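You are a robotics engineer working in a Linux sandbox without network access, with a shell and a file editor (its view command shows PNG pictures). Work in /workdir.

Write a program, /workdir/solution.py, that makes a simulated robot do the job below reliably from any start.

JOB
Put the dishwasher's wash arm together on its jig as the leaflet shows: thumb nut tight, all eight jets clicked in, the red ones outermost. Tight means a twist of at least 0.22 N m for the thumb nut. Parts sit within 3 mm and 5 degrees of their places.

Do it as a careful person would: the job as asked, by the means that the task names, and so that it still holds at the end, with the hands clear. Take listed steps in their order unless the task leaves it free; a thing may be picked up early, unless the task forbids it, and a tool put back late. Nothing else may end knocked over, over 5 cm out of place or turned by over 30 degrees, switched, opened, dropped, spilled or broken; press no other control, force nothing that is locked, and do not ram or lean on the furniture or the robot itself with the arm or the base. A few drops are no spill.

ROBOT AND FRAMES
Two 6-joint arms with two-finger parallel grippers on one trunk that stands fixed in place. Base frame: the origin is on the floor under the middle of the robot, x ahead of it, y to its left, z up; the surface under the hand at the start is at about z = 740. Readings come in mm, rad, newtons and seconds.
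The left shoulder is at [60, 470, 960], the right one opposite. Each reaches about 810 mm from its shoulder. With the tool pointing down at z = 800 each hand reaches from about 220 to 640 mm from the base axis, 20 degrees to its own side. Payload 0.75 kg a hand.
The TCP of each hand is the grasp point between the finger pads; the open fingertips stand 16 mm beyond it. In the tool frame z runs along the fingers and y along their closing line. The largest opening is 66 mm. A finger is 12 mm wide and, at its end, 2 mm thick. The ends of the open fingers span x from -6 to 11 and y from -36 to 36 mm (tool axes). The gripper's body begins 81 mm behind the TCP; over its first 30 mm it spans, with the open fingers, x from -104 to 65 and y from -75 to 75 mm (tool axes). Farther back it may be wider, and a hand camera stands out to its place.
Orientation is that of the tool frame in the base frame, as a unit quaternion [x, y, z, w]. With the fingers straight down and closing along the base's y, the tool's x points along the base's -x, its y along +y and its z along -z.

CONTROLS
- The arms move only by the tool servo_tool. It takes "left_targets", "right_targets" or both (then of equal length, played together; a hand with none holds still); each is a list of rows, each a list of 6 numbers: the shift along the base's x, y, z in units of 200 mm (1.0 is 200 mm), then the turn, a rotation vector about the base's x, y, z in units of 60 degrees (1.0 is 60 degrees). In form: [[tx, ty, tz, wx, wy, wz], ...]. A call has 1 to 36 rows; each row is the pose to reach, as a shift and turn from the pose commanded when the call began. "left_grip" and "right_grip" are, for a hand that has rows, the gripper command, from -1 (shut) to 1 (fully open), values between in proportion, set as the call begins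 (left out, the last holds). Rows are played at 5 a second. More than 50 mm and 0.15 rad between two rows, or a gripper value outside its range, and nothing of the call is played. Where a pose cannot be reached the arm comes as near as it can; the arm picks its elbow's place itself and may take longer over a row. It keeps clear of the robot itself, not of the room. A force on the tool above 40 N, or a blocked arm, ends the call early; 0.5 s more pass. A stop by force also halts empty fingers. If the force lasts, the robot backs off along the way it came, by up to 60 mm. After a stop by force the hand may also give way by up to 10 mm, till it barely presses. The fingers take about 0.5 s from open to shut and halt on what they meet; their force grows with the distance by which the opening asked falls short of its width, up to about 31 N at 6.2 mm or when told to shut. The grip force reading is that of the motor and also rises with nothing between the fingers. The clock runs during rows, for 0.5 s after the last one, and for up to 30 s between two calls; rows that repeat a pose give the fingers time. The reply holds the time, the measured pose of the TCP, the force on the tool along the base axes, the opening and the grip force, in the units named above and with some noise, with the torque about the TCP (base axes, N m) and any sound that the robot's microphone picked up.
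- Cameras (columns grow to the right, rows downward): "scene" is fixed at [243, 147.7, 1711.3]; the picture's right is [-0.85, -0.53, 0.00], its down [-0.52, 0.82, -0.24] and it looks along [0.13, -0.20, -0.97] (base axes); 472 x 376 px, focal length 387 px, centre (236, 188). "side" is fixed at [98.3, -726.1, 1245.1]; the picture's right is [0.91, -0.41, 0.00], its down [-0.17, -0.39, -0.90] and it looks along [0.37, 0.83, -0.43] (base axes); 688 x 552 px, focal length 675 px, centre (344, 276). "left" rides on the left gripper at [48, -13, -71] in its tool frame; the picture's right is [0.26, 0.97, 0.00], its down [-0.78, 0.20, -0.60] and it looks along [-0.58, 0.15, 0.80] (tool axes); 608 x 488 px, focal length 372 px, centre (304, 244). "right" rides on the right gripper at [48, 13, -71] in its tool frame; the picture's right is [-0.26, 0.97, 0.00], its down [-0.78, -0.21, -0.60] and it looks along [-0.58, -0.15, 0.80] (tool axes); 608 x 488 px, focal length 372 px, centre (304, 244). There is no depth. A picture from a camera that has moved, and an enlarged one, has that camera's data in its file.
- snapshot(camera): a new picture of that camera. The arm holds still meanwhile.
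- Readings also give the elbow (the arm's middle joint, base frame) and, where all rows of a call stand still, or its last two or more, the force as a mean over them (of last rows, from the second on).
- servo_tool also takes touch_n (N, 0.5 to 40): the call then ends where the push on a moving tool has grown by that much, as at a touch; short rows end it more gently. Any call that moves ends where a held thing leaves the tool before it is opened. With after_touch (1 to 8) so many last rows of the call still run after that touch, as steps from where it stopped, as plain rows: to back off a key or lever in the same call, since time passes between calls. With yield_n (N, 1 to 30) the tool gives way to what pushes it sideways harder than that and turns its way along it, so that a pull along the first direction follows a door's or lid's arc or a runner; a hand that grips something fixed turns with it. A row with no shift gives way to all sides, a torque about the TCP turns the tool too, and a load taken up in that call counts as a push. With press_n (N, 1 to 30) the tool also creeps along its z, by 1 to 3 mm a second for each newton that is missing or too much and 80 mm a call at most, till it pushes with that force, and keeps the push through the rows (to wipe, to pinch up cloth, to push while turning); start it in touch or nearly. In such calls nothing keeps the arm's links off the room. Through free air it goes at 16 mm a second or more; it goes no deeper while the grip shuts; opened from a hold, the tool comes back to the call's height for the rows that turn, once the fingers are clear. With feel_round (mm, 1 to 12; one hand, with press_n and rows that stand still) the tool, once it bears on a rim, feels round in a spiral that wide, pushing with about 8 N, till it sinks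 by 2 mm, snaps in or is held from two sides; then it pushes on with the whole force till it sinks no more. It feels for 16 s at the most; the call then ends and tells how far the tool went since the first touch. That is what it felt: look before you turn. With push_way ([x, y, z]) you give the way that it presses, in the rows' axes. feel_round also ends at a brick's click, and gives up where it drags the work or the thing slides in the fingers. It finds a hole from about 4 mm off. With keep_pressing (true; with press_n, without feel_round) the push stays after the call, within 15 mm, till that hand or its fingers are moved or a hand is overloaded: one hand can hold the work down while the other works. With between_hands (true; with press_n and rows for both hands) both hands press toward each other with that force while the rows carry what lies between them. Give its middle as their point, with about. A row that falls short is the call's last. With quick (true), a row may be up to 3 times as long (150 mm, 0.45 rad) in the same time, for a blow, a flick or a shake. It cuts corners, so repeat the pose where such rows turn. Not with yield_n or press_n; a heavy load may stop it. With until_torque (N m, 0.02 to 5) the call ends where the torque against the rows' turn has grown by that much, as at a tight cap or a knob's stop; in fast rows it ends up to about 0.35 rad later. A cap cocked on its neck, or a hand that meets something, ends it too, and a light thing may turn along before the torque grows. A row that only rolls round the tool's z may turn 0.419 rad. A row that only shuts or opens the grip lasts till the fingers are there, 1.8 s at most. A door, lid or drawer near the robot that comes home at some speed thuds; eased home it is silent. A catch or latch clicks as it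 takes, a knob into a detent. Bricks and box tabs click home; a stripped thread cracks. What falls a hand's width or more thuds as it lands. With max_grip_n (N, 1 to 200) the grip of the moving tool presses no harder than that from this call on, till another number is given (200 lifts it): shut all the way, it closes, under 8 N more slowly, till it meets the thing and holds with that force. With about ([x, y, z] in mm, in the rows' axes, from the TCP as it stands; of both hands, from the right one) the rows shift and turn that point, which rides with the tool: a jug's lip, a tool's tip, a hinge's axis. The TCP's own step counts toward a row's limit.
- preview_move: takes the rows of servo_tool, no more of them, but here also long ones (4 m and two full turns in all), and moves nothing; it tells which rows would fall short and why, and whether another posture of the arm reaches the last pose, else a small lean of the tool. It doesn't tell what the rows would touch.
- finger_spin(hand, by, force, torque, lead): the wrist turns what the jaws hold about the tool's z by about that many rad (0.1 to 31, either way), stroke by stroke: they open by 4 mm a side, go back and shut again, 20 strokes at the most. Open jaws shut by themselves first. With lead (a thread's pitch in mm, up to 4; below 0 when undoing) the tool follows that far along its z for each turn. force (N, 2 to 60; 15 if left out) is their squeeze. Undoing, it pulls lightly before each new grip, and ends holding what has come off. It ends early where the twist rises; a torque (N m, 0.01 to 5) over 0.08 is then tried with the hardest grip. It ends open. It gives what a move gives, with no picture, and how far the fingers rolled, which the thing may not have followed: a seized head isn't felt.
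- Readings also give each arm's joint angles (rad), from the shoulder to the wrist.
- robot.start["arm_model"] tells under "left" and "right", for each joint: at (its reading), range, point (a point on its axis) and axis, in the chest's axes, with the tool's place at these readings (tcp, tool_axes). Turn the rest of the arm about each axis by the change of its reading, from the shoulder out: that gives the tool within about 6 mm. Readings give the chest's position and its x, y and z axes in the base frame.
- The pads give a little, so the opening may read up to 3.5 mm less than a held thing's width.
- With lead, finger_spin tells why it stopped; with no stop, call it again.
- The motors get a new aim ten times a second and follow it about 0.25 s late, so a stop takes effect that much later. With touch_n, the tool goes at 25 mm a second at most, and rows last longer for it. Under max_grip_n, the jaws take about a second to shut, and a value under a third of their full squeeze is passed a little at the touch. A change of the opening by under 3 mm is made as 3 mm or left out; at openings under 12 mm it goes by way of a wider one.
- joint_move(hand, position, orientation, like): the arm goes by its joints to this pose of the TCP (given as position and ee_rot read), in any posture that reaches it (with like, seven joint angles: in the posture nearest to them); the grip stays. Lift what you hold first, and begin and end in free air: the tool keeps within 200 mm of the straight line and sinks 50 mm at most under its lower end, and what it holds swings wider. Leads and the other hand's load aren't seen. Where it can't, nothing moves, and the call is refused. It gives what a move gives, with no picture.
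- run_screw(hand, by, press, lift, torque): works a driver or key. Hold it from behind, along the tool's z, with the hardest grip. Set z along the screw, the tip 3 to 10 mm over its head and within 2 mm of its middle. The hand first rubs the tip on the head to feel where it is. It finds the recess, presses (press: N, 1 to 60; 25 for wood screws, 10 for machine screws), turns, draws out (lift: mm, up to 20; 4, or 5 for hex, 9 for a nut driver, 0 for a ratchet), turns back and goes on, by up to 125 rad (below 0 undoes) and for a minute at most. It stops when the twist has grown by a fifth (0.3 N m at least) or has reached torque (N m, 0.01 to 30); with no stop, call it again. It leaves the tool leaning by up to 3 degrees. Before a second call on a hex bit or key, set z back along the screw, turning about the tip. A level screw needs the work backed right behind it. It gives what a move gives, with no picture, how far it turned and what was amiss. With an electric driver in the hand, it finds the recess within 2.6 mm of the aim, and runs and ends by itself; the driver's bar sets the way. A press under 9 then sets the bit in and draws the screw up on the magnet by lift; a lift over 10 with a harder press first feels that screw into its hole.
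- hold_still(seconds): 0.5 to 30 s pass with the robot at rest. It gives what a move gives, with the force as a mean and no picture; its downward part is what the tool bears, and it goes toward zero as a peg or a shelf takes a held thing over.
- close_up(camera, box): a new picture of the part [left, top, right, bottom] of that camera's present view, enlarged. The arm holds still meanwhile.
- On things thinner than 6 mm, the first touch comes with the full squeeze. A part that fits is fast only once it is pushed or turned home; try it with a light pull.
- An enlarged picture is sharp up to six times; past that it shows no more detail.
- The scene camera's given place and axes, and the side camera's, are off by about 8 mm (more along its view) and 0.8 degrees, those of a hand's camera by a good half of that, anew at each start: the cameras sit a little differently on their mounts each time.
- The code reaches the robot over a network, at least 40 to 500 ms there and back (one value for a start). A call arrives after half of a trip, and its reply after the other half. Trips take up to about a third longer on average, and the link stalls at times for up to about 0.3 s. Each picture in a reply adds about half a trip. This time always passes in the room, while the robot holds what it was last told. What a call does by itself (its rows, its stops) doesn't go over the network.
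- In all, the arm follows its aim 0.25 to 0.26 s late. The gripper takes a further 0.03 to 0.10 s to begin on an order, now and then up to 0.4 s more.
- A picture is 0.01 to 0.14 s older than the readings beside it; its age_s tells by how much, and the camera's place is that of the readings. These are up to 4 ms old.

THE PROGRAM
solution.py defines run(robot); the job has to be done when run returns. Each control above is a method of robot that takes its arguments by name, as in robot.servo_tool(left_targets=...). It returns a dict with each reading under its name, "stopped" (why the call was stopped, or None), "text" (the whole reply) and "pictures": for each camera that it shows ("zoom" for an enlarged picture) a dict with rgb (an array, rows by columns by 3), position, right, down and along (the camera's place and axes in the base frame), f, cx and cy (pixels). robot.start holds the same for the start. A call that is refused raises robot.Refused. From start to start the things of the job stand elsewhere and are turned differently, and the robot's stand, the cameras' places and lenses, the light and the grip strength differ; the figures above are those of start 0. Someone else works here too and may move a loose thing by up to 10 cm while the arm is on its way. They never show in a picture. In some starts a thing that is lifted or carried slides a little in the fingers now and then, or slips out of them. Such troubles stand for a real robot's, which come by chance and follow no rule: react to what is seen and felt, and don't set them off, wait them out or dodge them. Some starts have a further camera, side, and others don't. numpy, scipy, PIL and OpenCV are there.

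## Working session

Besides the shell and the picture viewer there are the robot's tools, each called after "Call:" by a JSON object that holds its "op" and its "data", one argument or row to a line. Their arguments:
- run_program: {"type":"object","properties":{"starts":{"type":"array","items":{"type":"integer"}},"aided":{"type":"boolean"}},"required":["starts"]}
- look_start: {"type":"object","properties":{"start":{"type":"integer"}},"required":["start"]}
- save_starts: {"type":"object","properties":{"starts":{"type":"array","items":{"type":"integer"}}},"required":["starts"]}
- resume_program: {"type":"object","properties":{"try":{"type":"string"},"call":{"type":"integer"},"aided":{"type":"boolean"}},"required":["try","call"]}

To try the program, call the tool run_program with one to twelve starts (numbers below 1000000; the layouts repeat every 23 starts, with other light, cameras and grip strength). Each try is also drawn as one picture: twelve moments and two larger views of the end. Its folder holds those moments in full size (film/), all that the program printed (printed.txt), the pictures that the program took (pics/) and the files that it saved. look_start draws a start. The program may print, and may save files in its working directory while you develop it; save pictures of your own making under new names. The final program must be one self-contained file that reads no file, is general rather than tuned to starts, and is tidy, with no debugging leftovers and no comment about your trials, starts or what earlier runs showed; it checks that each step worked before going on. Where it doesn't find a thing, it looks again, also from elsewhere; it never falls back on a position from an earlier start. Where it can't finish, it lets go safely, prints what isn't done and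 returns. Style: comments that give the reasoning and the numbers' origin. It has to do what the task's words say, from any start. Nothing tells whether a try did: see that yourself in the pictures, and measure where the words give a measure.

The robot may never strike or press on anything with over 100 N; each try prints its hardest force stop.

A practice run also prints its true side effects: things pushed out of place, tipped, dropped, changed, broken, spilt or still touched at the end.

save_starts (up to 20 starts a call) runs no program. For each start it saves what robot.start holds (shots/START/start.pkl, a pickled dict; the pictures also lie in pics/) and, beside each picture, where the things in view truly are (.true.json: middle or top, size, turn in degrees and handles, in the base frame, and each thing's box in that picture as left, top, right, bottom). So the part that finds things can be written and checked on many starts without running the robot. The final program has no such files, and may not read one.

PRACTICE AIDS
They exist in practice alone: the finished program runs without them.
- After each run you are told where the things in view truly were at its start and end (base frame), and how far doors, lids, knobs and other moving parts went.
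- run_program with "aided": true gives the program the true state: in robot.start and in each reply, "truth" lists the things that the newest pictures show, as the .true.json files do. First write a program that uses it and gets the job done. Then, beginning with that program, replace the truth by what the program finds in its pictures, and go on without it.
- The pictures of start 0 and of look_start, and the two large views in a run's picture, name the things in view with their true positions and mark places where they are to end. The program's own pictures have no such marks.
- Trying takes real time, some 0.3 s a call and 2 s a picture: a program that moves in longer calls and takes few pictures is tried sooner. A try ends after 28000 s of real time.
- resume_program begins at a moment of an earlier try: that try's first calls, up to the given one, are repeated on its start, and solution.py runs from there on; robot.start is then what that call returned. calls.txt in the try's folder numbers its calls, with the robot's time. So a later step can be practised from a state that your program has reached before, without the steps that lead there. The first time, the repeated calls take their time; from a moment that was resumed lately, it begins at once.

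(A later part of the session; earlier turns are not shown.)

```bash
cd /workdir; cat src/p5_survey.py src/p6_bench.py
```

```text
# ---------------------------------------------------------------- finding the things

TABLE = 741.0          # the mat's level in the map; the calibration takes up any difference
AREA = ((190, 790), (-400, 540))       # x and y of the bench as far as either arm could work on it


def mosaic(robot, camera, area, mm_per_px=0.7):
    """One sharp picture of an area of the bench, put together from enlargements of a fixed camera."""
    whole = View(robot.start["pictures"][camera])
    (x0, x1), (y0, y1) = area
    grid = np.array([[x, y, TABLE + z] for x in np.linspace(x0, x1, 25) for y in np.linspace(y0, y1, 25) for z in (0, 60)])
    uv = whole.project(grid[whole.shows(grid, 0)]) + 0.5
    zoom = float(np.clip(np.linalg.norm(grid.mean(0) - whole.T[:3, 3]) / whole.f / mm_per_px, 1, 6))
    low, high, tile = uv.min(0), uv.max(0), whole.size / zoom
    size = np.ceil((high - low) * zoom).astype(int)
    centre = (whole.centre + 0.5 - low) * zoom
    total, weight = np.zeros((*size[::-1], 3), np.float32), np.zeros(size[::-1], np.float32)
    # Tiles overlap a little and fade into each other, so that their seams make no edges.
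    fade = np.outer(*(np.minimum(np.minimum(np.arange(n), np.arange(n)[::-1]), 12) for n in whole.size[::-1]))
    counts = np.maximum(1, np.ceil((high - low) / tile / 0.95)).astype(int)
    for i, j in np.ndindex(*counts):
        middle = low + (np.array([i, j]) + 0.5) * (high - low) / counts
        if not (np.abs(uv - middle) < tile / 2).all(1).any():
            continue
        corner = np.clip(middle - tile / 2, 0, whole.size - tile)
        part = robot.close_up(camera=camera, box=np.r_[corner, corner + tile].tolist())["pictures"]["zoom"]
        k = zoom * whole.f / part["f"]
        M = np.column_stack([k * np.eye(2), centre - 0.5 - k * (np.array([part["cx"], part["cy"]]) - 0.5)])
        share = cv2.warpAffine(fade.astype(np.float32), M, tuple(size))
        total += share[..., None] * cv2.warpAffine(part["rgb"], M, tuple(size), flags=cv2.INTER_CUBIC,
                                                    borderMode=cv2.BORDER_REPLICATE)
        weight += share
    rgb = (total / np.maximum(weight, 1e-6)[..., None]).round().astype(np.uint8)
    return View({**robot.start["pictures"][camera], "rgb": rgb, "f": zoom * whole.f, "cx": centre[0], "cy": centre[1]})


def colour_mask(view, kind):
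    """Where the picture has this kind's colour. Ratios bear up under any light; 12 quiets dark grain."""
    r, g, b = np.moveaxis(cv2.GaussianBlur(view.rgb.astype(np.float32), (0, 0), 1.0) + 12, 2, 0)
    if kind == "blue jet":
        return (b > 1.28 * g) & (b > 1.5 * r)
    if kind in ("red jet", "tray"):
        return (r > 1.75 * g) & (r > 1.75 * b)
    if kind == "thumb nut":
        return (r > 1.6 * b) & (g > 1.35 * b) & (r > g)
    if kind == "mat":
        return (g > 1.12 * r) & (g > b)
    return np.maximum(np.maximum(r, g), b) < 1.45 * np.minimum(np.minimum(r, g), b)


def silhouette(view, things, box=None):
    """Which pixels (of the box left, top, right, bottom) the things cover."""
    left, top, right, bottom = (0, 0, *view.size) if box is None else box
    out = np.zeros((bottom - top, right - left), np.uint8)
    for thing in things:
        for corners in thing.shape.hulls:
            uv = np.clip(view.project(apply(thing.T, corners)) - [left, top], -4000, 4000)
            cv2.fillConvexPoly(out, cv2.convexHull(np.round(16 * uv).astype(np.int32)), 1, shift=4)
    return out > 0


def colour_share(view, thing, mask, others=()):
    """How much of what the view shows of the thing has the mask's colour, and how many pixels that is."""
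    uv = view.project(apply(thing.T, thing.shape.corners))
    box = np.r_[np.clip(uv.min(0), 0, view.size - 2), np.clip(uv.max(0) + 1, 1, view.size)].astype(int)
    box[2:] = np.maximum(box[2:], box[:2] + 1)
    shown = silhouette(view, [thing], box) & ~silhouette(view, others, box)
    return mask[box[1]:box[3], box[0]:box[2]][shown].sum() / max(shown.sum(), 1), int(shown.sum())


def level_grid(area, level):
    """Points a mm apart over an area at a height above the bench; x runs along the rows."""
    x, y = np.meshgrid(np.arange(*area[0], 1.0), np.arange(*area[1], 1.0))
    return np.dstack([x, y, np.full_like(x, TABLE + level)])


def find_patch(view, kind, area, level):
    """The mat or the tray: the rectangle round the largest patch of its colour, or None."""
    points = level_grid(area, level)
    mask = view.pixels(colour_mask(view, kind).astype(np.uint8), view.project(points)) * view.shows(points)
    mask = cv2.morphologyEx(mask, cv2.MORPH_CLOSE, np.ones((5, 5)))
    mask = cv2.morphologyEx(mask, cv2.MORPH_OPEN, np.ones((25, 25)))        # drops what is as small as a jet
    outlines = cv2.findContours(mask, cv2.RETR_EXTERNAL, cv2.CHAIN_APPROX_SIMPLE)[0]
    if not outlines:
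        return None
    largest = max(outlines, key=cv2.contourArea)
    middle, (length, width), yaw = cv2.minAreaRect(np.vstack(outlines) if kind == "mat" else largest)
    return Thing(kind, pose(np.r_[points[0, 0, :2] + middle, TABLE], turn((yaw + 90 * (width > length)) * DEG * UP)))


def outline_matches(view, kind, area, level, yaws, count):
    """Poses on the bench at which the edges that this kind has at that level best match the picture."""
    points = level_grid(area, level)
    field = direction_field(view.pixels(view.image, view.project(points)), 2, 0.8)
    field *= view.shows(points[::2, ::2])[:field.shape[0], :field.shape[1], None]
    E = SHAPES[kind].edges
    E = E[(np.abs(E[:, 2] - level) < 2.5) & (np.abs(E[:, 5]) < 0.1)]
    best, turns = np.full(field.shape[:2], -1, np.float32), np.zeros(field.shape[:2])
    for yaw in yaws:
        R = turn(yaw * UP)
        at = (E[:, :3] @ R.T)[:, :2] / 2
        half = np.ceil(np.abs(at).max(0)).astype(int)
        template = direction_template(at + half, np.cross(UP, E[:, 3:6] @ R.T), 2 * half[::-1] + 1, 1 / len(E))
        padded = cv2.copyMakeBorder(field, half[1], half[1], half[0], half[0], cv2.BORDER_CONSTANT)
        score = cv2.matchTemplate(padded, template, cv2.TM_CCORR)
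        turns[score > best], best = yaw, np.maximum(score, best)
    found = []
    for _ in range(count):
        u, v = cv2.minMaxLoc(best)[3]
        found.append(pose(points[2 * v, 2 * u] + [0.5, 0.5, -level], turn(turns[v, u] * UP)))
        cv2.circle(best, (u, v), 4, -1, -1)
    return found


# For each kind: the level of its plainest edges, and the turns (degrees) to try.
SEARCHES = {"jig": (6, np.arange(0, 180, 2)), "drainer": (16, np.arange(0, 180, 3)),
            "wash arm": (BAR, np.arange(0, 180, 1.5)), "thumb nut": (18, [0]), "bush": (FLANGE, [0]),
            "thrust ring": (RING_HEIGHT, [0])}
ROUND, JETS = ("bush", "thrust ring", "thumb nut"), {"blue jet": 6, "red jet": 2}


def level_under(point, things):
    """Height of what a small thing would rest on there: the jig's plate, the drainer or the bench."""
    for thing in things:
        height = {"jig": 6, "drainer": 16}.get(thing.kind)
        if height and thing.distance(np.r_[point[:2], TABLE + 3]) < 2:
            return TABLE + height
    return TABLE


def find_thing(view, kind, area, known, masks=()):
    """The likeliest thing of this kind that isn't one of the known ones, or None."""
    level, yaws = SEARCHES[kind]
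    mask, brightness = colour_mask(view, kind), view.rgb.mean(2)
    # Ring and bush have no hue; the one is darker than the bench as a whole, the other lighter.
    mask &= {"thrust ring": brightness < np.median(brightness), "bush": brightness > np.median(brightness)}.get(kind, True)
    best, best_score = None, 0.5
    for T in outline_matches(view, kind, area, level, np.array(yaws) * DEG, 12 if kind in ROUND else 3):
        if kind in ROUND:
            floor = level_under(T[:3, 3], known)
            T[:3, 3] = view.on_level(view.project(T[:3, 3] + level * UP), floor + level) - level * UP
        thing = Thing(kind, T)
        if any(t.distance(thing.p + (level + 1) * UP) < 0 for t in known):
            continue
        score, count = fit({view: [thing]}, {thing: loose(4, 0.03)}, (4, 3) + FINE, known, masks)[0][thing]
        if kind in ROUND:
            score *= min(1, colour_share(view, thing, mask, masks)[0] / 0.6)
        if count > 15 and score > best_score:
            best, best_score = thing, score
    return best


def lying(kind, point, yaw):
    return Thing(kind, pose(point, axes_along(heading(yaw))))


def jet_freedom(jet, shift=2.0):
    """Likely errors of a jet that lies or stands on something; it may also rest aslant on an edge."""
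    basis = np.zeros((6, 5))
    basis[:3, :3], basis[3:, 3:] = np.diag([shift, shift, 0.5]), jet.T[:3, :2] * [0.2, 0.05]
    return basis


def find_jets(view, kind, area, known, masks=()):
    """All jets of this colour but the known ones, the thickest patch of colour first."""
    mask = colour_mask(view, kind)
    same = [t for t in known if t.kind == kind or (kind, t.kind) == ("red jet", "tray")]
    mask &= ~cv2.dilate(silhouette(view, same).astype(np.uint8), np.ones((7, 7))).astype(bool)
    mask = cv2.morphologyEx(mask.astype(np.uint8), cv2.MORPH_CLOSE, np.ones((3, 3)))
    found = []
    for _ in range(40):
        _, radius, _, peak = cv2.minMaxLoc(cv2.distanceTransform(mask, cv2.DIST_L2, 5))
        if radius < 4:
            break
        floor = level_under(view.on_level(peak, TABLE + 13.5), known)
        centre = view.on_level(peak, floor + JET_RADIUS)
        px_per_mm = view.f / max((centre - view.T[:3, 3]) @ view.T[:3, 2], 1)
        jet = None
        if 4.5 < radius / px_per_mm < 11.5 and all(low < c < high for c, (low, high) in zip(centre, area)):
            guesses = [lying(kind, centre + shift * heading(yaw), yaw)
                       for yaw in np.arange(24) * np.pi / 12 for shift in (-3, 0, 3)]
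            for way, height in ((UP, -JET_END), (-UP, JET_TIP), (UP, -JET_SHOULDER)):
                guesses.append(Thing(kind, pose(view.on_level(peak, floor + height), axes_along(way))))
            jet = best_jet(view, guesses, mask > 0, known + found, masks)
        if jet:
            found.append(jet)
            mask[cv2.dilate(silhouette(view, [jet]).astype(np.uint8), np.ones((5, 5))) > 0] = 0
        cv2.circle(mask, peak, int(radius) + 2, 0, -1)
    return found


def best_jet(view, guesses, mask, others, masks):
    """Refines the guesses that cover the most colour and the least else; returns the best, or None."""
    def cover(jet):
        share, count = colour_share(view, jet, mask)
        return count * (share - 0.45)

    best, best_score = None, 0.0
    guesses = sorted(guesses, key=cover, reverse=True)
    tried = []
    for jet in guesses:
        if len(tried) == 3:
            break
        if all(angle_between(jet.axis, axis) > 0.9 for axis in tried):
            tried.append(jet.axis)
            support = fit({view: [jet]}, {jet: jet_freedom(jet)}, FINE, others, masks)[0][jet][0]
            score = cover(jet) * (1 + support)
            if score > best_score and support > 0.5 and colour_share(view, jet, mask, masks)[0] > 0.55:
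                best, best_score = jet, score
    return best


# ---------------------------------------------------------------- the map of the bench

class Bench:
    """Where everything is. The first survey sets the frame; the arms are calibrated against it."""

    def __init__(self, robot):
        self.robot, self.things, self.scene_camera, self.area = robot, [], None, AREA
        self.failures = []                 # tool poses at which something went wrong
        self.doubted = []                  # places at which a thing seemed to be missing

    def all(self, *kinds, fitted=None):
        return [t for t in self.things if t.kind in kinds and fitted in (None, t.fitted)]

    def one(self, kind):
        if not self.all(kind):
            raise Trouble(f"the {kind} isn't in sight")
        return self.all(kind)[0]

    def doubt(self, thing):
        """Whether this is the first time that the thing seems to be missing from that place."""
        self.doubted.append(thing.p)
        return all(np.linalg.norm(p - thing.p) > 5 for p in self.doubted[:-1])

    def freedom(self, thing, shift):
        """Likely errors of a thing's place in the map, for fit; None for what can't have moved."""
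        if thing.kind == "jig":
            return None
        if thing.kind in JETS and not thing.fitted:
            return jet_freedom(thing, shift)
        if thing.kind in JETS:
            return loose(0.2, 0, 0.01, shift)
        if thing.kind in ROUND:
            return loose(shift, 0, 0.02, 0.4)
        return loose(shift, shift / 150, 0.002, 0.3)

    def survey(self, likely=(), view=None):
        """Finds all loose things anew with the scene camera. The arms have to be out of its way.

        likely lists (kind, goals, rises) to try first: up on the jig a thing shows beside its true place."""
        view = view or mosaic(self.robot, "scene", self.area)
        first = self.scene_camera is None
        if first:
            mat = find_patch(view, "mat", AREA, 0)
            if not mat:
                raise Trouble("the mat isn't in sight")
            fit({view: [mat]}, {mat: loose(3, 0.01)}, (4, 3) + FINE)
            # Parts lie on the mat or close by; beyond it stand the leaflet and the next station.
            corners = apply(mat.T, mat.shape.corners)
            self.area = np.column_stack([corners.min(0)[:2] - [40, 40], corners.max(0)[:2] + [45, 190]])
            self.things = [mat]
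        else:
            view.T = self.scene_camera
        before = self.things
        self.things = [t for t in before if t.fitted or t.kind in ("mat", "jig")]
        self.things += filter(None, [find_patch(view, "tray", self.area + [[-60, 0], [0, 120]], 20)])
        for kind, goals, rises in likely:
            self.things += filter(None, [self.find_in_place(view, kind, goals, rises)])
        self.search(view, before)
        if first:
            # The known sizes and the level bench correct the camera's height and tilt, and so the map's scale.
            free = {t: jet_freedom(t, 20) if t.kind in JETS else loose(20, 0.03) for t in self.things}
            fit({view: self.things}, {**free, (view,): np.diag([8, 8, 15, 0.014, 0.014, 0.014])})
            self.scene_camera = view.T

    def search(self, view, before=(), masks=()):
        """Adds to the map what it lacks and the view shows; before are places worth trying first."""
        for kind in SEARCHES:
            for old in [t for t in before if t.kind == kind and not self.all(kind)]:
                if fit({view: [old]}, {old: self.freedom(old, 1)}, FINE, self.things, masks)[0][old][0] > 0.7:
                    self.things.append(old)
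            if not self.all(kind):
                self.things += filter(None, [find_thing(view, kind, self.area, self.things, masks)])
        for kind, count in JETS.items():
            mask = colour_mask(view, kind)
            for old in [t for t in before if t.kind == kind and not t.fitted][:count - len(self.all(kind))]:
                # A hand's camera may have seen it better than this one can: it stays as mapped if it is still there.
                trial = old.moved(old.T)
                if (fit({view: [trial]}, {trial: loose(0.7)}, FINE, self.things)[0][trial][0] > 0.65
                        and colour_share(view, trial, mask)[0] > 0.8 and all(t.distance(old.p) > 4 for t in self.all(*JETS))):
                    self.things.append(old)
            self.things += find_jets(view, kind, self.area, self.things, masks)[:count - len(self.all(kind))]

    def find_in_place(self, view, kind, goals, rises, masks=()):
        """A thing of this kind that sits in one of these places, or is stuck so far over it; else None."""
        best, best_score, mask = None, 0.55, colour_mask(view, kind)
        for thing in (Thing(kind, shifted(goal, rise * UP)) for rise in rises for goal in goals):
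            share, count = fit({view: [thing]}, {thing: loose(0.4, 0.004, 0.015, 1.5)}, (4,) + FINE, self.things, masks)[0][thing]
            share *= min(1, colour_share(view, thing, mask, masks)[0] / 0.5)
            if count > 15 and share > best_score:
                best, best_score = thing, share
            if best_score > 0.72:
                break
        log('in place', kind, best_score, best and best.p - goals[0][:3, 3], best and angle_between(best.axis, UP) / DEG, view=view, things=[best] if best else [], masks=masks)
        return best

    def look(self, arm, focus=None):
        """Takes a picture with the hand's camera, learns from it where the hand truly is, and, with a
        thing in focus, where that thing is. Returns the view and each thing's support in it."""
        view, q, expected = arm.view(), arm.q, arm.T
        masks, nominal = arm.masks(), view.T
        things = [t for t in self.things if t is not arm.held]
        poses, results = {t: t.T for t in things}, []
        for attempt in range(3):
            basis = np.linalg.cholesky(arm.calibration.doubt(q))
            basis[:3] += np.cross(basis[3:].T, nominal[:3, 3] - expected[:3, 3]).T
            # How far, as an angle at the camera, the bench may be from where it is expected in the picture.
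            depth = nominal[2, 3] - TABLE + 50
            unsure = np.linalg.norm(basis[3:]) + np.linalg.norm(basis[:3]) / depth
            view.T = nominal
            starts = [nominal] if unsure < 0.03 else rough_camera_poses(view, things, masks, min(2 * unsure, 0.2))
            if results and unsure > 0.1:
                # Near things alone may agree under a wrong pose: swing the best one so far round them.
                best = max(results, key=lambda r: r[0])[1]
                starts = [turned_about(best, apply(best, depth * UP), s * attempt * 0.04 * best[:3, k])
                          for s in (-1, 1) for k in range(3)]
            for view.T in starts or [nominal]:
                free = {t: self.freedom(t, 2.0 if t is focus else 0.2 if t.fitted else 0.7) for t in things}
                free = {(view,): basis, **{t: b for t, b in free.items() if b is not None}}
                support, doubts = fit({view: things}, free, FINE if unsure < 0.008 else WIDE, masks=masks)
                share, count = np.array(list(support.values())).T
                results.append(((share * count).sum() / (count.sum() + 20), view.T, doubts[view, ], support,
                                {t: t.T for t in things}))
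                for t in things:
                    t.T = poses[t]
            score, view.T, doubt, support, seen = max(results, key=lambda r: r[0])
            log('look', arm.hand, 'unsure %.3f score %.2f' % (unsure, score), step_between(expected, view.T @ inverse(arm.mount)) * [1, 1, 1, 57, 57, 57], view=view, things=[t.moved(seen[t]) for t in things] if seen else [], masks=masks)
            if score > (0.5 if unsure < 0.1 else 0.6):
                break
            if unsure < 0.03 and sum(n for t, (_, n) in support.items() if t is not focus) < 90:
                view.T = nominal           # too little of the bench is in view to learn from
                return view, support
            arm.calibration.loosen(0.15 * (attempt + 1))
        else:
            raise Trouble(f"the {arm.hand} hand's picture doesn't match the map")
        actual = view.T @ inverse(arm.mount)
        shift = np.eye(6)
        shift[:3, 3:] = np.cross(np.eye(3), actual[:3, 3] - view.T[:3, 3]).T
        arm.calibration.learn(q, step_between(expected, actual), shift @ doubt @ shift.T)
        if focus:
            focus.T = seen[focus]
        return view, support

    # --- room for the hand

    def clearance(self, T, gap, skip=(), held=None, reach=0.0, standin=None):
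        """Least distance (mm) between the hand at T and everything else; its body counts 6 mm larger.

        held are further points in the tool frame, standin a further thing; up to x = reach there is room."""
        finger = FINGER_SKIN + [0, gap / 2, 0]
        parts = [finger, finger * [1, -1, 1], BODY_SKIN] + ([] if held is None else [held])
        points = apply(T, np.vstack(parts))
        extra = np.repeat([0, 0, 6, 0][:len(parts)], [len(p) for p in parts])
        height = points[:, 2] - TABLE
        (_, far), (_, left) = self.area
        # A fingertip may brush the bench. The leaflet leans back from the mat's far edge by over 15 degrees;
        # the next station's parts are under 180 mm high.
        room = np.minimum.reduce([3 * height - 2 * extra, max(far - 45, reach) + 0.27 * height - points[:, 0],
                                  np.maximum(left - 20 - points[:, 1], height - 180)])
        least = (room - extra).min()
        low = height < 140
        points, extra = points[low], extra[low]
        for thing in [t for t in self.things if t not in skip and t.kind != "mat"] + ([standin] if standin else []):
            local = apply(inverse(thing.T), points)
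            near = ((local > thing.shape.low - 25) & (local < thing.shape.high + 25)).all(1)
            if near.any():
                least = min(least, (thing.distance(points[near]) - extra[near]).min())
        return least
```

```bash
cd /workdir; cat src/p7_plan.py src/p8_moves.py
```

```text
# ---------------------------------------------------------------- choosing how to hold and where to go

GOOD, BEARABLE = 4.5, 16.0             # costs of plans: one to take as it is, the worst to take at all


class Hold:
    """A way to hold a thing: the tool's z and y and the point between the fingers, in the thing's frame.

    The fingers' inner faces converge, so they grip with their ends; these reach depth past the point.
    width is the least that they close to on it, span what they have to pass on the way down."""

    def __init__(self, point, depth, z, y, width, cost, final=True, span=None):
        R = axes_along(z, y)
        self.in_hand = inverse(pose(point - R @ [FINGER_X, 0, 16 - depth], R))
        self.width, self.span, self.cost = width, span or width, cost
        self.final = final                 # the thing can be fitted in this hold

    def become(self, in_hand):
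        """This hold, as it has turned out."""
        hold = copy.copy(self)
        hold.in_hand = in_hand
        return hold


def slanted(lean):
    return np.array([np.sin(lean * DEG), 0, -np.cos(lean * DEG)])


def round_holds(height, width, turns=(0,)):
    """Holds on an upright cylinder, from above or leaning."""
    return [Hold(height * UP, 3 - lean / 30, R @ slanted(lean), s * R @ Y_AXIS, width, (lean / 35) ** 2)
            for lean in range(0, 56, 5) for s in (-1, 1) for R in [turn(a * DEG * UP) for a in turns]]


# A lying jet taken at 45 degrees from its tip's side stands upright once the hand leans 45 degrees the other
# way. The other holds only serve to lay it out for that: round the head, or end to end.
JET_HOLDS = ([Hold(2 * UP, 2.5, slanted(45), -Y_AXIS, 2 * JET_RADIUS, 0.0)]
             + [Hold(0 * UP, 3, slanted(90 + lean), s * Y_AXIS, 2 * JET_RADIUS, abs(lean) / 90, False)
                for lean in range(-45, 46, 15) for s in (-1, 1)]
             + [Hold(-2.5 * UP, 3, X_AXIS, s * UP, JET_TIP - JET_END, 2.0, False) for s in (-1, 1)])
HOLDS = {"bush": round_holds(19, 18), "thrust ring": round_holds(7.5, 32), "thumb nut": round_holds(13.5, 34),
         "wash arm": round_holds(25, 31.6, range(0, 180, 15)), "blue jet": JET_HOLDS, "red jet": JET_HOLDS}


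def odd_holds(bench, arms, jet):
    """The best of many random pinches, askew or on the stem, for a jet in a corner or at the end of the reach.

    Leaning by 53 degrees, the hand's camera just clears the bench."""
    random, skin, rated = np.random.default_rng(len(bench.failures)), jet.shape.skin(2), []
    for _ in range(40000):
        yaw, tilt, lean = random.uniform(-1, 1, 3) * [180, 20, 53] * DEG
        R = about(2, yaw) @ about(0, tilt) @ about(1, lean) @ np.diag([-1, 1, -1])
        point = random.choice([0, 0, 3, -3, JET_END + 3.5]) * UP
        tool = pose(apply(jet.T, point) - R @ [FINGER_X, 0, 13], R)
        slack, arm = max(((a.kinematics.slack(a.calibration.rough_joints(tool)), a) for a in arms), key=lambda s: s[0])
        if slack < 0.03:
            continue
        _, y, z = axes = R.T @ jet.T[:3, :3]
        across = np.array([p[1] for p in (skin - point) @ axes.T if abs(p[0]) < 7 and p[2] < 3])
        # Askew between the fingers it may turn or slip out; even then it has come out of its corner.
        hold = Hold(point + y * (across.max() + across.min()) / 2, 3, z, y, 9, 2.2 + 4 * abs(y[2]) * np.hypot(*y[:2]),
                    False, np.ptp(across))
        room = bench.clearance(jet.T @ inverse(hold.in_hand), hold.span + 7, [jet], reach=jet.p[0] + 25, standin=jet)
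        rated.append((hold.cost + 0.3 / (slack + 0.05) + 6 * R[2, 1] ** 2 + 3 / max(room, 1e-3) ** 1.5, hold))
        if len(rated) > 2500:
            break
    return [hold for _, hold in sorted(rated, key=lambda r: r[0])[:12]]


def alike(kind):
    """The turns about its own z that leave a thing as it is."""
    return np.array([pose(R=about(2, a * DEG)) for a in range(0, 360, 180 if kind == "wash arm" else 15)])


class Stand:
    """Where a thing is taken or set down: its pose T, the tool's pose, the opening to come or go with
    and the room that the hand has there."""

    def __init__(self, cost=np.inf, T=None, tool=None, gap=None, room=0.0):
        self.cost, self.T, self.tool, self.gap, self.room = cost, T, tool, gap, room


def back_off(tool):
    """The pose from which the hand's camera has a close view of what the fingers are about to meet."""
    return shifted(tool, 22 * UP - 20 * tool[:3, 2])


def lookout(arm, tool, point):
    """A pose farther back, from which the camera looks down on the point and sees its surroundings."""
    z = tool[:3, 2]
    # With the camera on the lower side of a leaning hand the view is nearly level: straighten up for it.
    pitch = unit(np.cross(z, -UP)) * max(0, -0.7 * tool[2, 0])
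    for share in (1, 0.7, 0.4, 0):
        T = turned_about(shifted(tool, 22 * UP - 55 * z), point, share * pitch)
        q = arm.joints_for(T)
        if arm.kinematics.slack(q) > 0.03 and arm.kinematics.deck_room(q) > 0:
            return T
    return shifted(back_off(tool), 20 * UP)


def best_stand(bench, arm, hold, thing, places, limit, near=None, charges=0.0):
    """The best way for this arm to have the thing at one of these poses in this hold, if it costs under limit.

    near is a tool pose from which it shouldn't turn far; charges are further costs, one for each place."""
    turns = alike(thing.kind)
    poses = (np.array(places)[:, None] @ turns).reshape(-1, 4, 4)
    tools = poses @ inverse(hold.in_hand)
    q = arm.calibration.rough_joints(tools)
    slack = arm.kinematics.slack(q)
    # Near a joint's end there is no room for corrections; a rolled forearm yields to the side;
    # a level closing line grips most evenly.
    costs = (0.3 / (np.abs(slack) + 0.05) + 0.1 * q[:, 3] ** 2 + 6 * tools[:, 2, 1] ** 2
             + np.repeat(np.broadcast_to(charges, len(places)), len(turns)))
    costs[(slack < 0.03) | ((tools[:, 2, :3] @ BODY_CORNERS.T).min(1) + tools[:, 2, 3] < TABLE + 6)] = np.inf
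    if near is not None:
        costs += 3 * (3 - np.einsum("nij,ij->n", tools[:, :3, :3], near[:3, :3]))
    for failed in bench.failures:              # what went wrong once is better tried another way
        costs += 1.5 * (np.linalg.norm(tools[:, :3] - failed[:3], axis=1) < [0.35, 0.35, 0.35, 12]).all(1)
    best = Stand(limit)
    for i in np.argsort(costs):
        if costs[i] >= best.cost:
            break
        costs[i] += 12 / max(arm.kinematics.deck_room(q[i]), 1e-3) ** 1.2
        for side in (7, 4.5, 2.5) if costs[i] < best.cost else ():
            gap, reach = hold.span + 2 * side, poses[i, 0, 3] + 25
            room = bench.clearance(tools[i], gap, [thing], reach=reach, standin=thing.moved(poses[i]))
            cost = costs[i] + 3 / max(room, 1e-3) ** 1.5
            if cost < best.cost and all(bench.clearance(way, gap, [thing], reach=reach) > min(room, 1)
                                        for way in (shifted(tools[i], 12 * UP), back_off(tools[i]))):
                best = Stand(cost, poses[i], tools[i], gap, room)
            if room > side - 1.5 or room < -6:
                break
    return best if best.T is not None else Stand()


class Plan:
    def __init__(self, arm, thing, hold, pick, place):
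        self.arm, self.thing, self.hold, self.pick, self.place = arm, thing, hold, pick, place
        self.cost = hold.cost + pick.cost + place.cost


def best_plan(bench, arms, things, holds, places, limit, charges=0.0):
    """The cheapest way to bring one of the things to one of the poses, or None; with no poses, to take one."""
    best = None
    for hold, arm in itertools.product(sorted(holds, key=lambda h: h.cost), arms):
        room = (best.cost if best else limit) - hold.cost
        if room < np.min(charges) + 0.2:
            break
        pick, thing = min(((best_stand(bench, arm, hold, t, [t.T], room - np.min(charges)), t) for t in things),
                          key=lambda option: option[0].cost)
        if pick.T is not None:
            place = best_stand(bench, arm, hold, thing, places, room - pick.cost, charges=charges) if places else Stand(0)
            if pick.cost + place.cost < room:
                best = Plan(arm, thing, hold, pick, place)
    return best


def fitting_plan(bench, arms, things, goals, limit):
    return best_plan(bench, arms, things, [h for h in HOLDS[things[0].kind] if h.final], goals, limit)


def free_spots(bench, thing, also=()):
    """Points on the mat with room round them, the roomiest and nearest to both shoulders first."""
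    mat = bench.one("mat")
    points = apply(mat.T, [[x, y, 0] for x in range(-220, 221, 20) for y in range(-150, 151, 20)])
    room = np.min([t.distance(points + z * UP) for t in [*bench.things, *also] for z in (3, 45)
                   if t is not thing and t is not mat], axis=0)
    shoulder = np.hypot(points[:, 0] - 60, np.abs(points[:, 1]) - 470)
    # From 330 to 560 mm off a shoulder the hand can point straight down as well as lean.
    worth = np.minimum(room, 55) - 0.3 * np.maximum(np.abs(shoulder - 445) - 115, 0) - 0.3 * np.maximum(320 - points[:, 0], 0)
    spots = []
    for i in np.argsort(-worth):
        if room[i] > 28 and all(np.linalg.norm(points[i] - s) > 45 for s in spots):
            spots.append(points[i])
    return spots[:10]


def resting_poses(thing, spot):
    """Ways for the thing to rest at this spot."""
    if thing.kind not in JETS:
        return [pose(spot)]
    return [lying(thing.kind, spot + JET_RADIUS * UP, yaw * DEG).T for yaw in range(0, 360, 30)]


def restaging_plan(bench, arms, things, goals, later):
    """A plan to lay one of the things where it can be taken well for a goal, once the bench is as in later.

    Its cost counts the onward plan's, too. At a higher charge any roomy spot will do as a first stage."""
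    thing, places, charges = things[0], [], []
    now = thing.T
    for spot in free_spots(bench, thing, later.things):
        for thing.T in resting_poses(thing, spot):
            onward = fitting_plan(later, arms, [thing], goals, GOOD)
            if onward or min(np.linalg.norm(t.p - spot) for t in things[1:] + [thing.moved(now)]) > 60:
                places.append(thing.T)
                charges.append(onward.cost if onward else GOOD + 2)
        thing.T = now
    if not places:
        return None
    best = best_plan(bench, arms, things, HOLDS[thing.kind], places, 2 * BEARABLE, charges)
    for jet in things if thing.kind in JETS else ():
        if not best or best.hold.cost + best.pick.cost > GOOD + 0.5:
            holds = odd_holds(bench, arms, jet)
            best = best_plan(bench, arms, [jet], holds, places, best.cost if best else 3 * BEARABLE, charges) or best
    return best


def pushing_plan(bench, arms, bar, goals):
    """A plan to push the wash arm along by one end, to where its boss can be taken. Its pick and place
    are where the fingers begin and end."""
    best, now, others = None, bar.T, [t for t in bench.things if t is not bar and t.kind != "mat"]
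    tips = Thing("fingertips", pose(), Shape().box((0, 0.1), (0, 0.1), (0, 0.1)))
    for way in (-1, 1):
        for length in (45, 70, 100):
            bar.T = now @ pose(way * length * X_AXIS)
            if min(t.distance(apply(bar.T, bar.shape.skin(8))).min() for t in others) < 4:
                break
            onward, back = fitting_plan(bench, arms, [bar], goals, BEARABLE), (now - bar.T)[:3, 3]
            tips.T = bar.T @ pose(way * (bar.shape.low[0] - 14) * X_AXIS)
            plan = onward and best_plan(bench, arms, [tips], round_holds(9, 0), [], BEARABLE)
            if plan and all(bench.clearance(shifted(plan.pick.tool, share * back), 0, [bar], reach=bar.p[0] + 25) > 2
                            for share in np.linspace(0, 1, 8)):
                plan.pick, plan.place = Stand(tool=shifted(plan.pick.tool, back)), plan.pick
                plan.thing, plan.cost = bar, plan.cost / 2 + onward.cost
                best = plan if not best or plan.cost < best.cost else best
    bar.T = now
    return best
# ---------------------------------------------------------------- taking, carrying and setting down

class Hands:
    """The two arms at the bench. One works at a time; the other rests folded in front of the trunk."""

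    def __init__(self, robot):
        self.bench = Bench(robot)
        self.arms = [Arm(robot, hand) for hand in ("left", "right")]

    def way(self, arm, T=None, q=None):
        """Joint angles up from here, across with room to spare and down to pose T (or on to the angles q)."""
        held = apply(arm.in_hand, arm.held.shape.skin(8)) if arm.held else None
        here = arm.T
        for height in (60, 100, 130, 170, 220):
            up, over = (shifted(P, max(TABLE + height - P[2, 3], 0) * UP) for P in (here, here if T is None else T))
            path = arm.line(here, up, 25) if up[2, 3] > here[2, 3] else [arm.q]
            across = arm.sweep(path[-1], arm.nearest_joints(over) if q is None else q)
            spare = 12 + 2 * np.sqrt(np.trace(arm.calibration.doubt(across[-1])[:3, :3]))
            if not self.bench.things or all(
                    self.bench.clearance(arm.pose_at(c), arm.gap, [arm.held], held, max(up[0, 3], over[0, 3]) + 40)
                    > min(spare, 0.2 * height) and arm.kinematics.deck_room(c) > 0 for c in across):
                break
        return path + across + (arm.line(over, T, 20) if T is not None and over[2, 3] > T[2, 3] else [])

    def park(self, arm):
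        if not arm.parked:
            bearing = -1.5 if arm.hand == "left" else 1.5
            arm.follow(self.way(arm, q=np.array([bearing, -0.1, 1.6, 0, 1.64, 0])))
            arm.parked = True

    def travel(self, arm, T):
        for other in self.arms:
            if other is not arm:
                self.park(other)
        arm.parked = False
        if np.sqrt(np.trace(arm.calibration.doubt(arm.joints_for(T))[:3, :3])) > 3 and T[2, 3] < TABLE + 120:
            arm.follow(self.way(arm, shifted(T, (TABLE + 120 - T[2, 3]) * UP)))
            self.bench.look(arm)
        arm.follow(self.way(arm, T))

    def survey(self, likely=()):
        for arm in self.arms:
            self.park(arm)
        self.bench.survey(likely)

    def outlooks(self, arm, point):
        """Poses that look toward a point from three sides, from high enough for an arm that is still 30 mm off."""
        shoulder = arm.kinematics.shoulder
        bearing, far = np.arctan2(*(point - shoulder)[1::-1]), np.hypot(*(point - shoulder)[:2])
        place = np.r_[shoulder[:2], TABLE] + min(far - 40, 560) * heading(bearing)
        for height, lean, aside, roll in ((220, 20, 0, 0), (160, 35, 30, 60), (160, 35, -30, -60)):
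            z = np.sin(lean * DEG) * heading(bearing + aside * DEG) - np.cos(lean * DEG) * UP
            yield pose(place + height * UP, axes_along(z, heading(bearing + (aside + 90) * DEG)) @ turn(roll * DEG * UP))

    def calibrate(self, arm):
        for T in self.outlooks(arm, self.bench.one("jig").p):
            self.travel(arm, T)
            if not arm.mount_known:
                arm.find_mount()
            self.bench.look(arm)
        arm.calibrated = True

    def locate(self, arm, thing):
        """Looks down on a thing that is about to be taken, and at whether the rest is still as mapped."""
        view, support = self.bench.look(arm, thing)
        share, count = support.pop(thing)
        log('locate', thing.kind, share, count, [(t.kind, round(s, 2), n) for t, (s, n) in support.items() if s < 0.45 and n > 15])
        for other, (agreeing, shown) in support.items():
            if agreeing < 0.2 and shown > 40 and not other.fitted and self.bench.doubt(other):
                raise Trouble(f"the {other.kind} has been moved")
        if thing.kind in JETS:
            # From afar a jet may have been taken the wrong way round, and it may have rolled since.
            others, masks = [t for t in self.bench.things if t is not thing], arm.masks()
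            guesses = [thing.moved(thing.T), thing.moved(thing.T @ pose(-3 * UP, turn(np.pi * Y_AXIS)))]
            if share < 0.7 or best_jet(view, guesses, colour_mask(view, thing.kind), others, masks) is not guesses[0]:
                found = find_jets(view, thing.kind, np.column_stack([thing.p[:2] - 70, thing.p[:2] + 70]), others, masks)
                if not found:
                    raise Trouble(f"a {thing.kind} isn't where it was")
                log('refound', [step_between(thing.T, t.T)[:3] for t in found], angle_between(thing.axis, found[0].axis) / DEG, view=view, things=found, masks=masks)
                thing.T = min(found, key=lambda t: np.linalg.norm(t.p - thing.p)).T
        elif share < 0.55 or count < 15:
            raise Trouble(f"the {thing.kind} isn't where it was")

    def see_held(self, arm, view=None):
        """Finds how the thing sits in the fingers, which may have let it slide or swing, or lost it."""
        thing, view = arm.held, view or arm.view()
        if not arm.holds():
            raise Trouble(f"the {thing.kind} isn't in the fingers")
        view.T, fingers = arm.mount, [Thing("fingers", pose(), finger_shape(arm.gap + 1))]
        pivot, results = np.array([FINGER_X, 0, 14]), []
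        for swing in (0, 12, -12, 25, -25):
            guess = thing.moved(turned_about(arm.in_hand, pivot, swing * DEG * Y_AXIS))
            turns = np.diag([0.03, 0.1, 0.03])
            basis = np.block([[np.diag([2, 0.4, 2]), np.cross(turns, guess.p - pivot).T], [np.zeros((3, 3)), turns]])
            results.append((fit({view: [guess]}, {guess: basis}, WIDE, masks=fingers)[0][guess][0], guess.T))
            if results[-1][0] > 0.75:
                break
        share, T = max(results, key=lambda r: r[0])
        log('held', thing.kind, [round(r[0], 2) for r in results], step_between(arm.in_hand, T) * [1, 1, 1, 57, 57, 57], view=view, things=[thing.moved(T)], masks=fingers)
        if share > 0.45:
            arm.in_hand = T
        elif arm.hold.final:
            raise Trouble(f"the {thing.kind} isn't seen in the fingers")

    def pick(self, plan, lift=30):
        arm, thing, hold, stand = plan.arm, plan.thing, plan.hold, plan.pick

        def anew():
            better = best_stand(self.bench, arm, hold, thing, [thing.T], max(2 * plan.pick.cost + 1, GOOD), stand.tool)
            if better.T is None:
                self.bench.failures.append(stand.tool)
                raise Rethink(f"the {thing.kind} can't be taken as it lies")
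            return better

        arm.grip(stand.gap, wait=1)
        self.travel(arm, lookout(arm, stand.tool, thing.p))
        self.locate(arm, thing)
        stand = anew()
        arm.move(back_off(stand.tool), 18)
        share, count = self.bench.look(arm, thing)[1][thing]
        log('close', share, count)
        if share < 0.5:
            raise Rethink(f"the {thing.kind} isn't where it was")
        stand = anew()
        if abs(arm.gap - stand.gap) > 2:
            arm.grip(stand.gap)
        arm.move(shifted(stand.tool, (14 if stand.room > 4 else 28) * UP))
        self.bench.failures.append(stand.tool)
        arm.reach(stand.tool, room=stand.room)
        arm.grip(0)
        log('gripped', arm.gap, arm.reading('grasp_force'))
        arm.held, arm.hold = thing, hold
        # Closing centres the thing between the fingers.
        arm.in_hand = inverse(arm.T) @ stand.T
        arm.in_hand[1, 3] = hold.in_hand[1, 3]
        if lift:
            arm.move(shifted(stand.tool, lift * UP), 8)
        self.see_held(arm)
        self.bench.failures.pop()

    def let_go(self, arm, gap):
        """Opens, notes where the thing is and lifts the fingers off it."""
        arm.held.T, arm.held, here = arm.T @ arm.in_hand, None, arm.T
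        if gap > arm.gap + 7:
            arm.grip(arm.gap + 3.2)            # barely open, the fingers keep a jet from rolling off
        arm.grip(gap, wait=2)
        arm.move(shifted(here, 30 * UP), 8)

    def stand_for_held(self, arm, places, near=None):
        """The best of the places for the held thing as it now sits in the fingers."""
        best = best_stand(self.bench, arm, arm.hold.become(arm.in_hand), arm.held, places, BEARABLE, near)
        if best.T is None:
            raise Trouble(f"the {arm.held.kind} has shifted too far in the fingers")
        return best

    def set_down(self, arm, places, near=None):
        """Lays the held thing down at one of the places."""
        thing, stand = arm.held, self.stand_for_held(arm, places, near)
        self.travel(arm, shifted(stand.tool, 16 * UP))
        self.see_held(arm, self.bench.look(arm)[0])
        stand = self.stand_for_held(arm, [stand.T], stand.tool)
        arm.reach(stand.tool, 1.2, early=8)
        self.let_go(arm, stand.gap)
        thing.T = pose(np.r_[thing.p[:2], stand.T[2, 3]], stand.T[:3, :3])

    def put_aside(self, arm):
        """Gets the hand free without letting anything fall."""
        if arm.holds():
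            thing = arm.held
            spots = [] if thing.kind == "wash arm" else free_spots(self.bench, thing)
            try:
                self.set_down(arm, [T for spot in spots for T in resting_poses(thing, spot)] + [thing.T])
            except Trouble:
                if arm.holds():
                    # It sits askew in the fingers: bring it as near to the mat as the hand can go.
                    tool = pose(np.r_[(spots + [thing.p])[0][:2] - (arm.T @ arm.in_hand - arm.T)[:2, 3], TABLE], arm.T[:3, :3])
                    while self.bench.clearance(tool, arm.gap, [thing], apply(arm.in_hand, thing.shape.corners)) < 3:
                        tool = shifted(tool, UP)
                    self.travel(arm, tool)
        arm.grip(arm.gap + 12)
        arm.held = None
```

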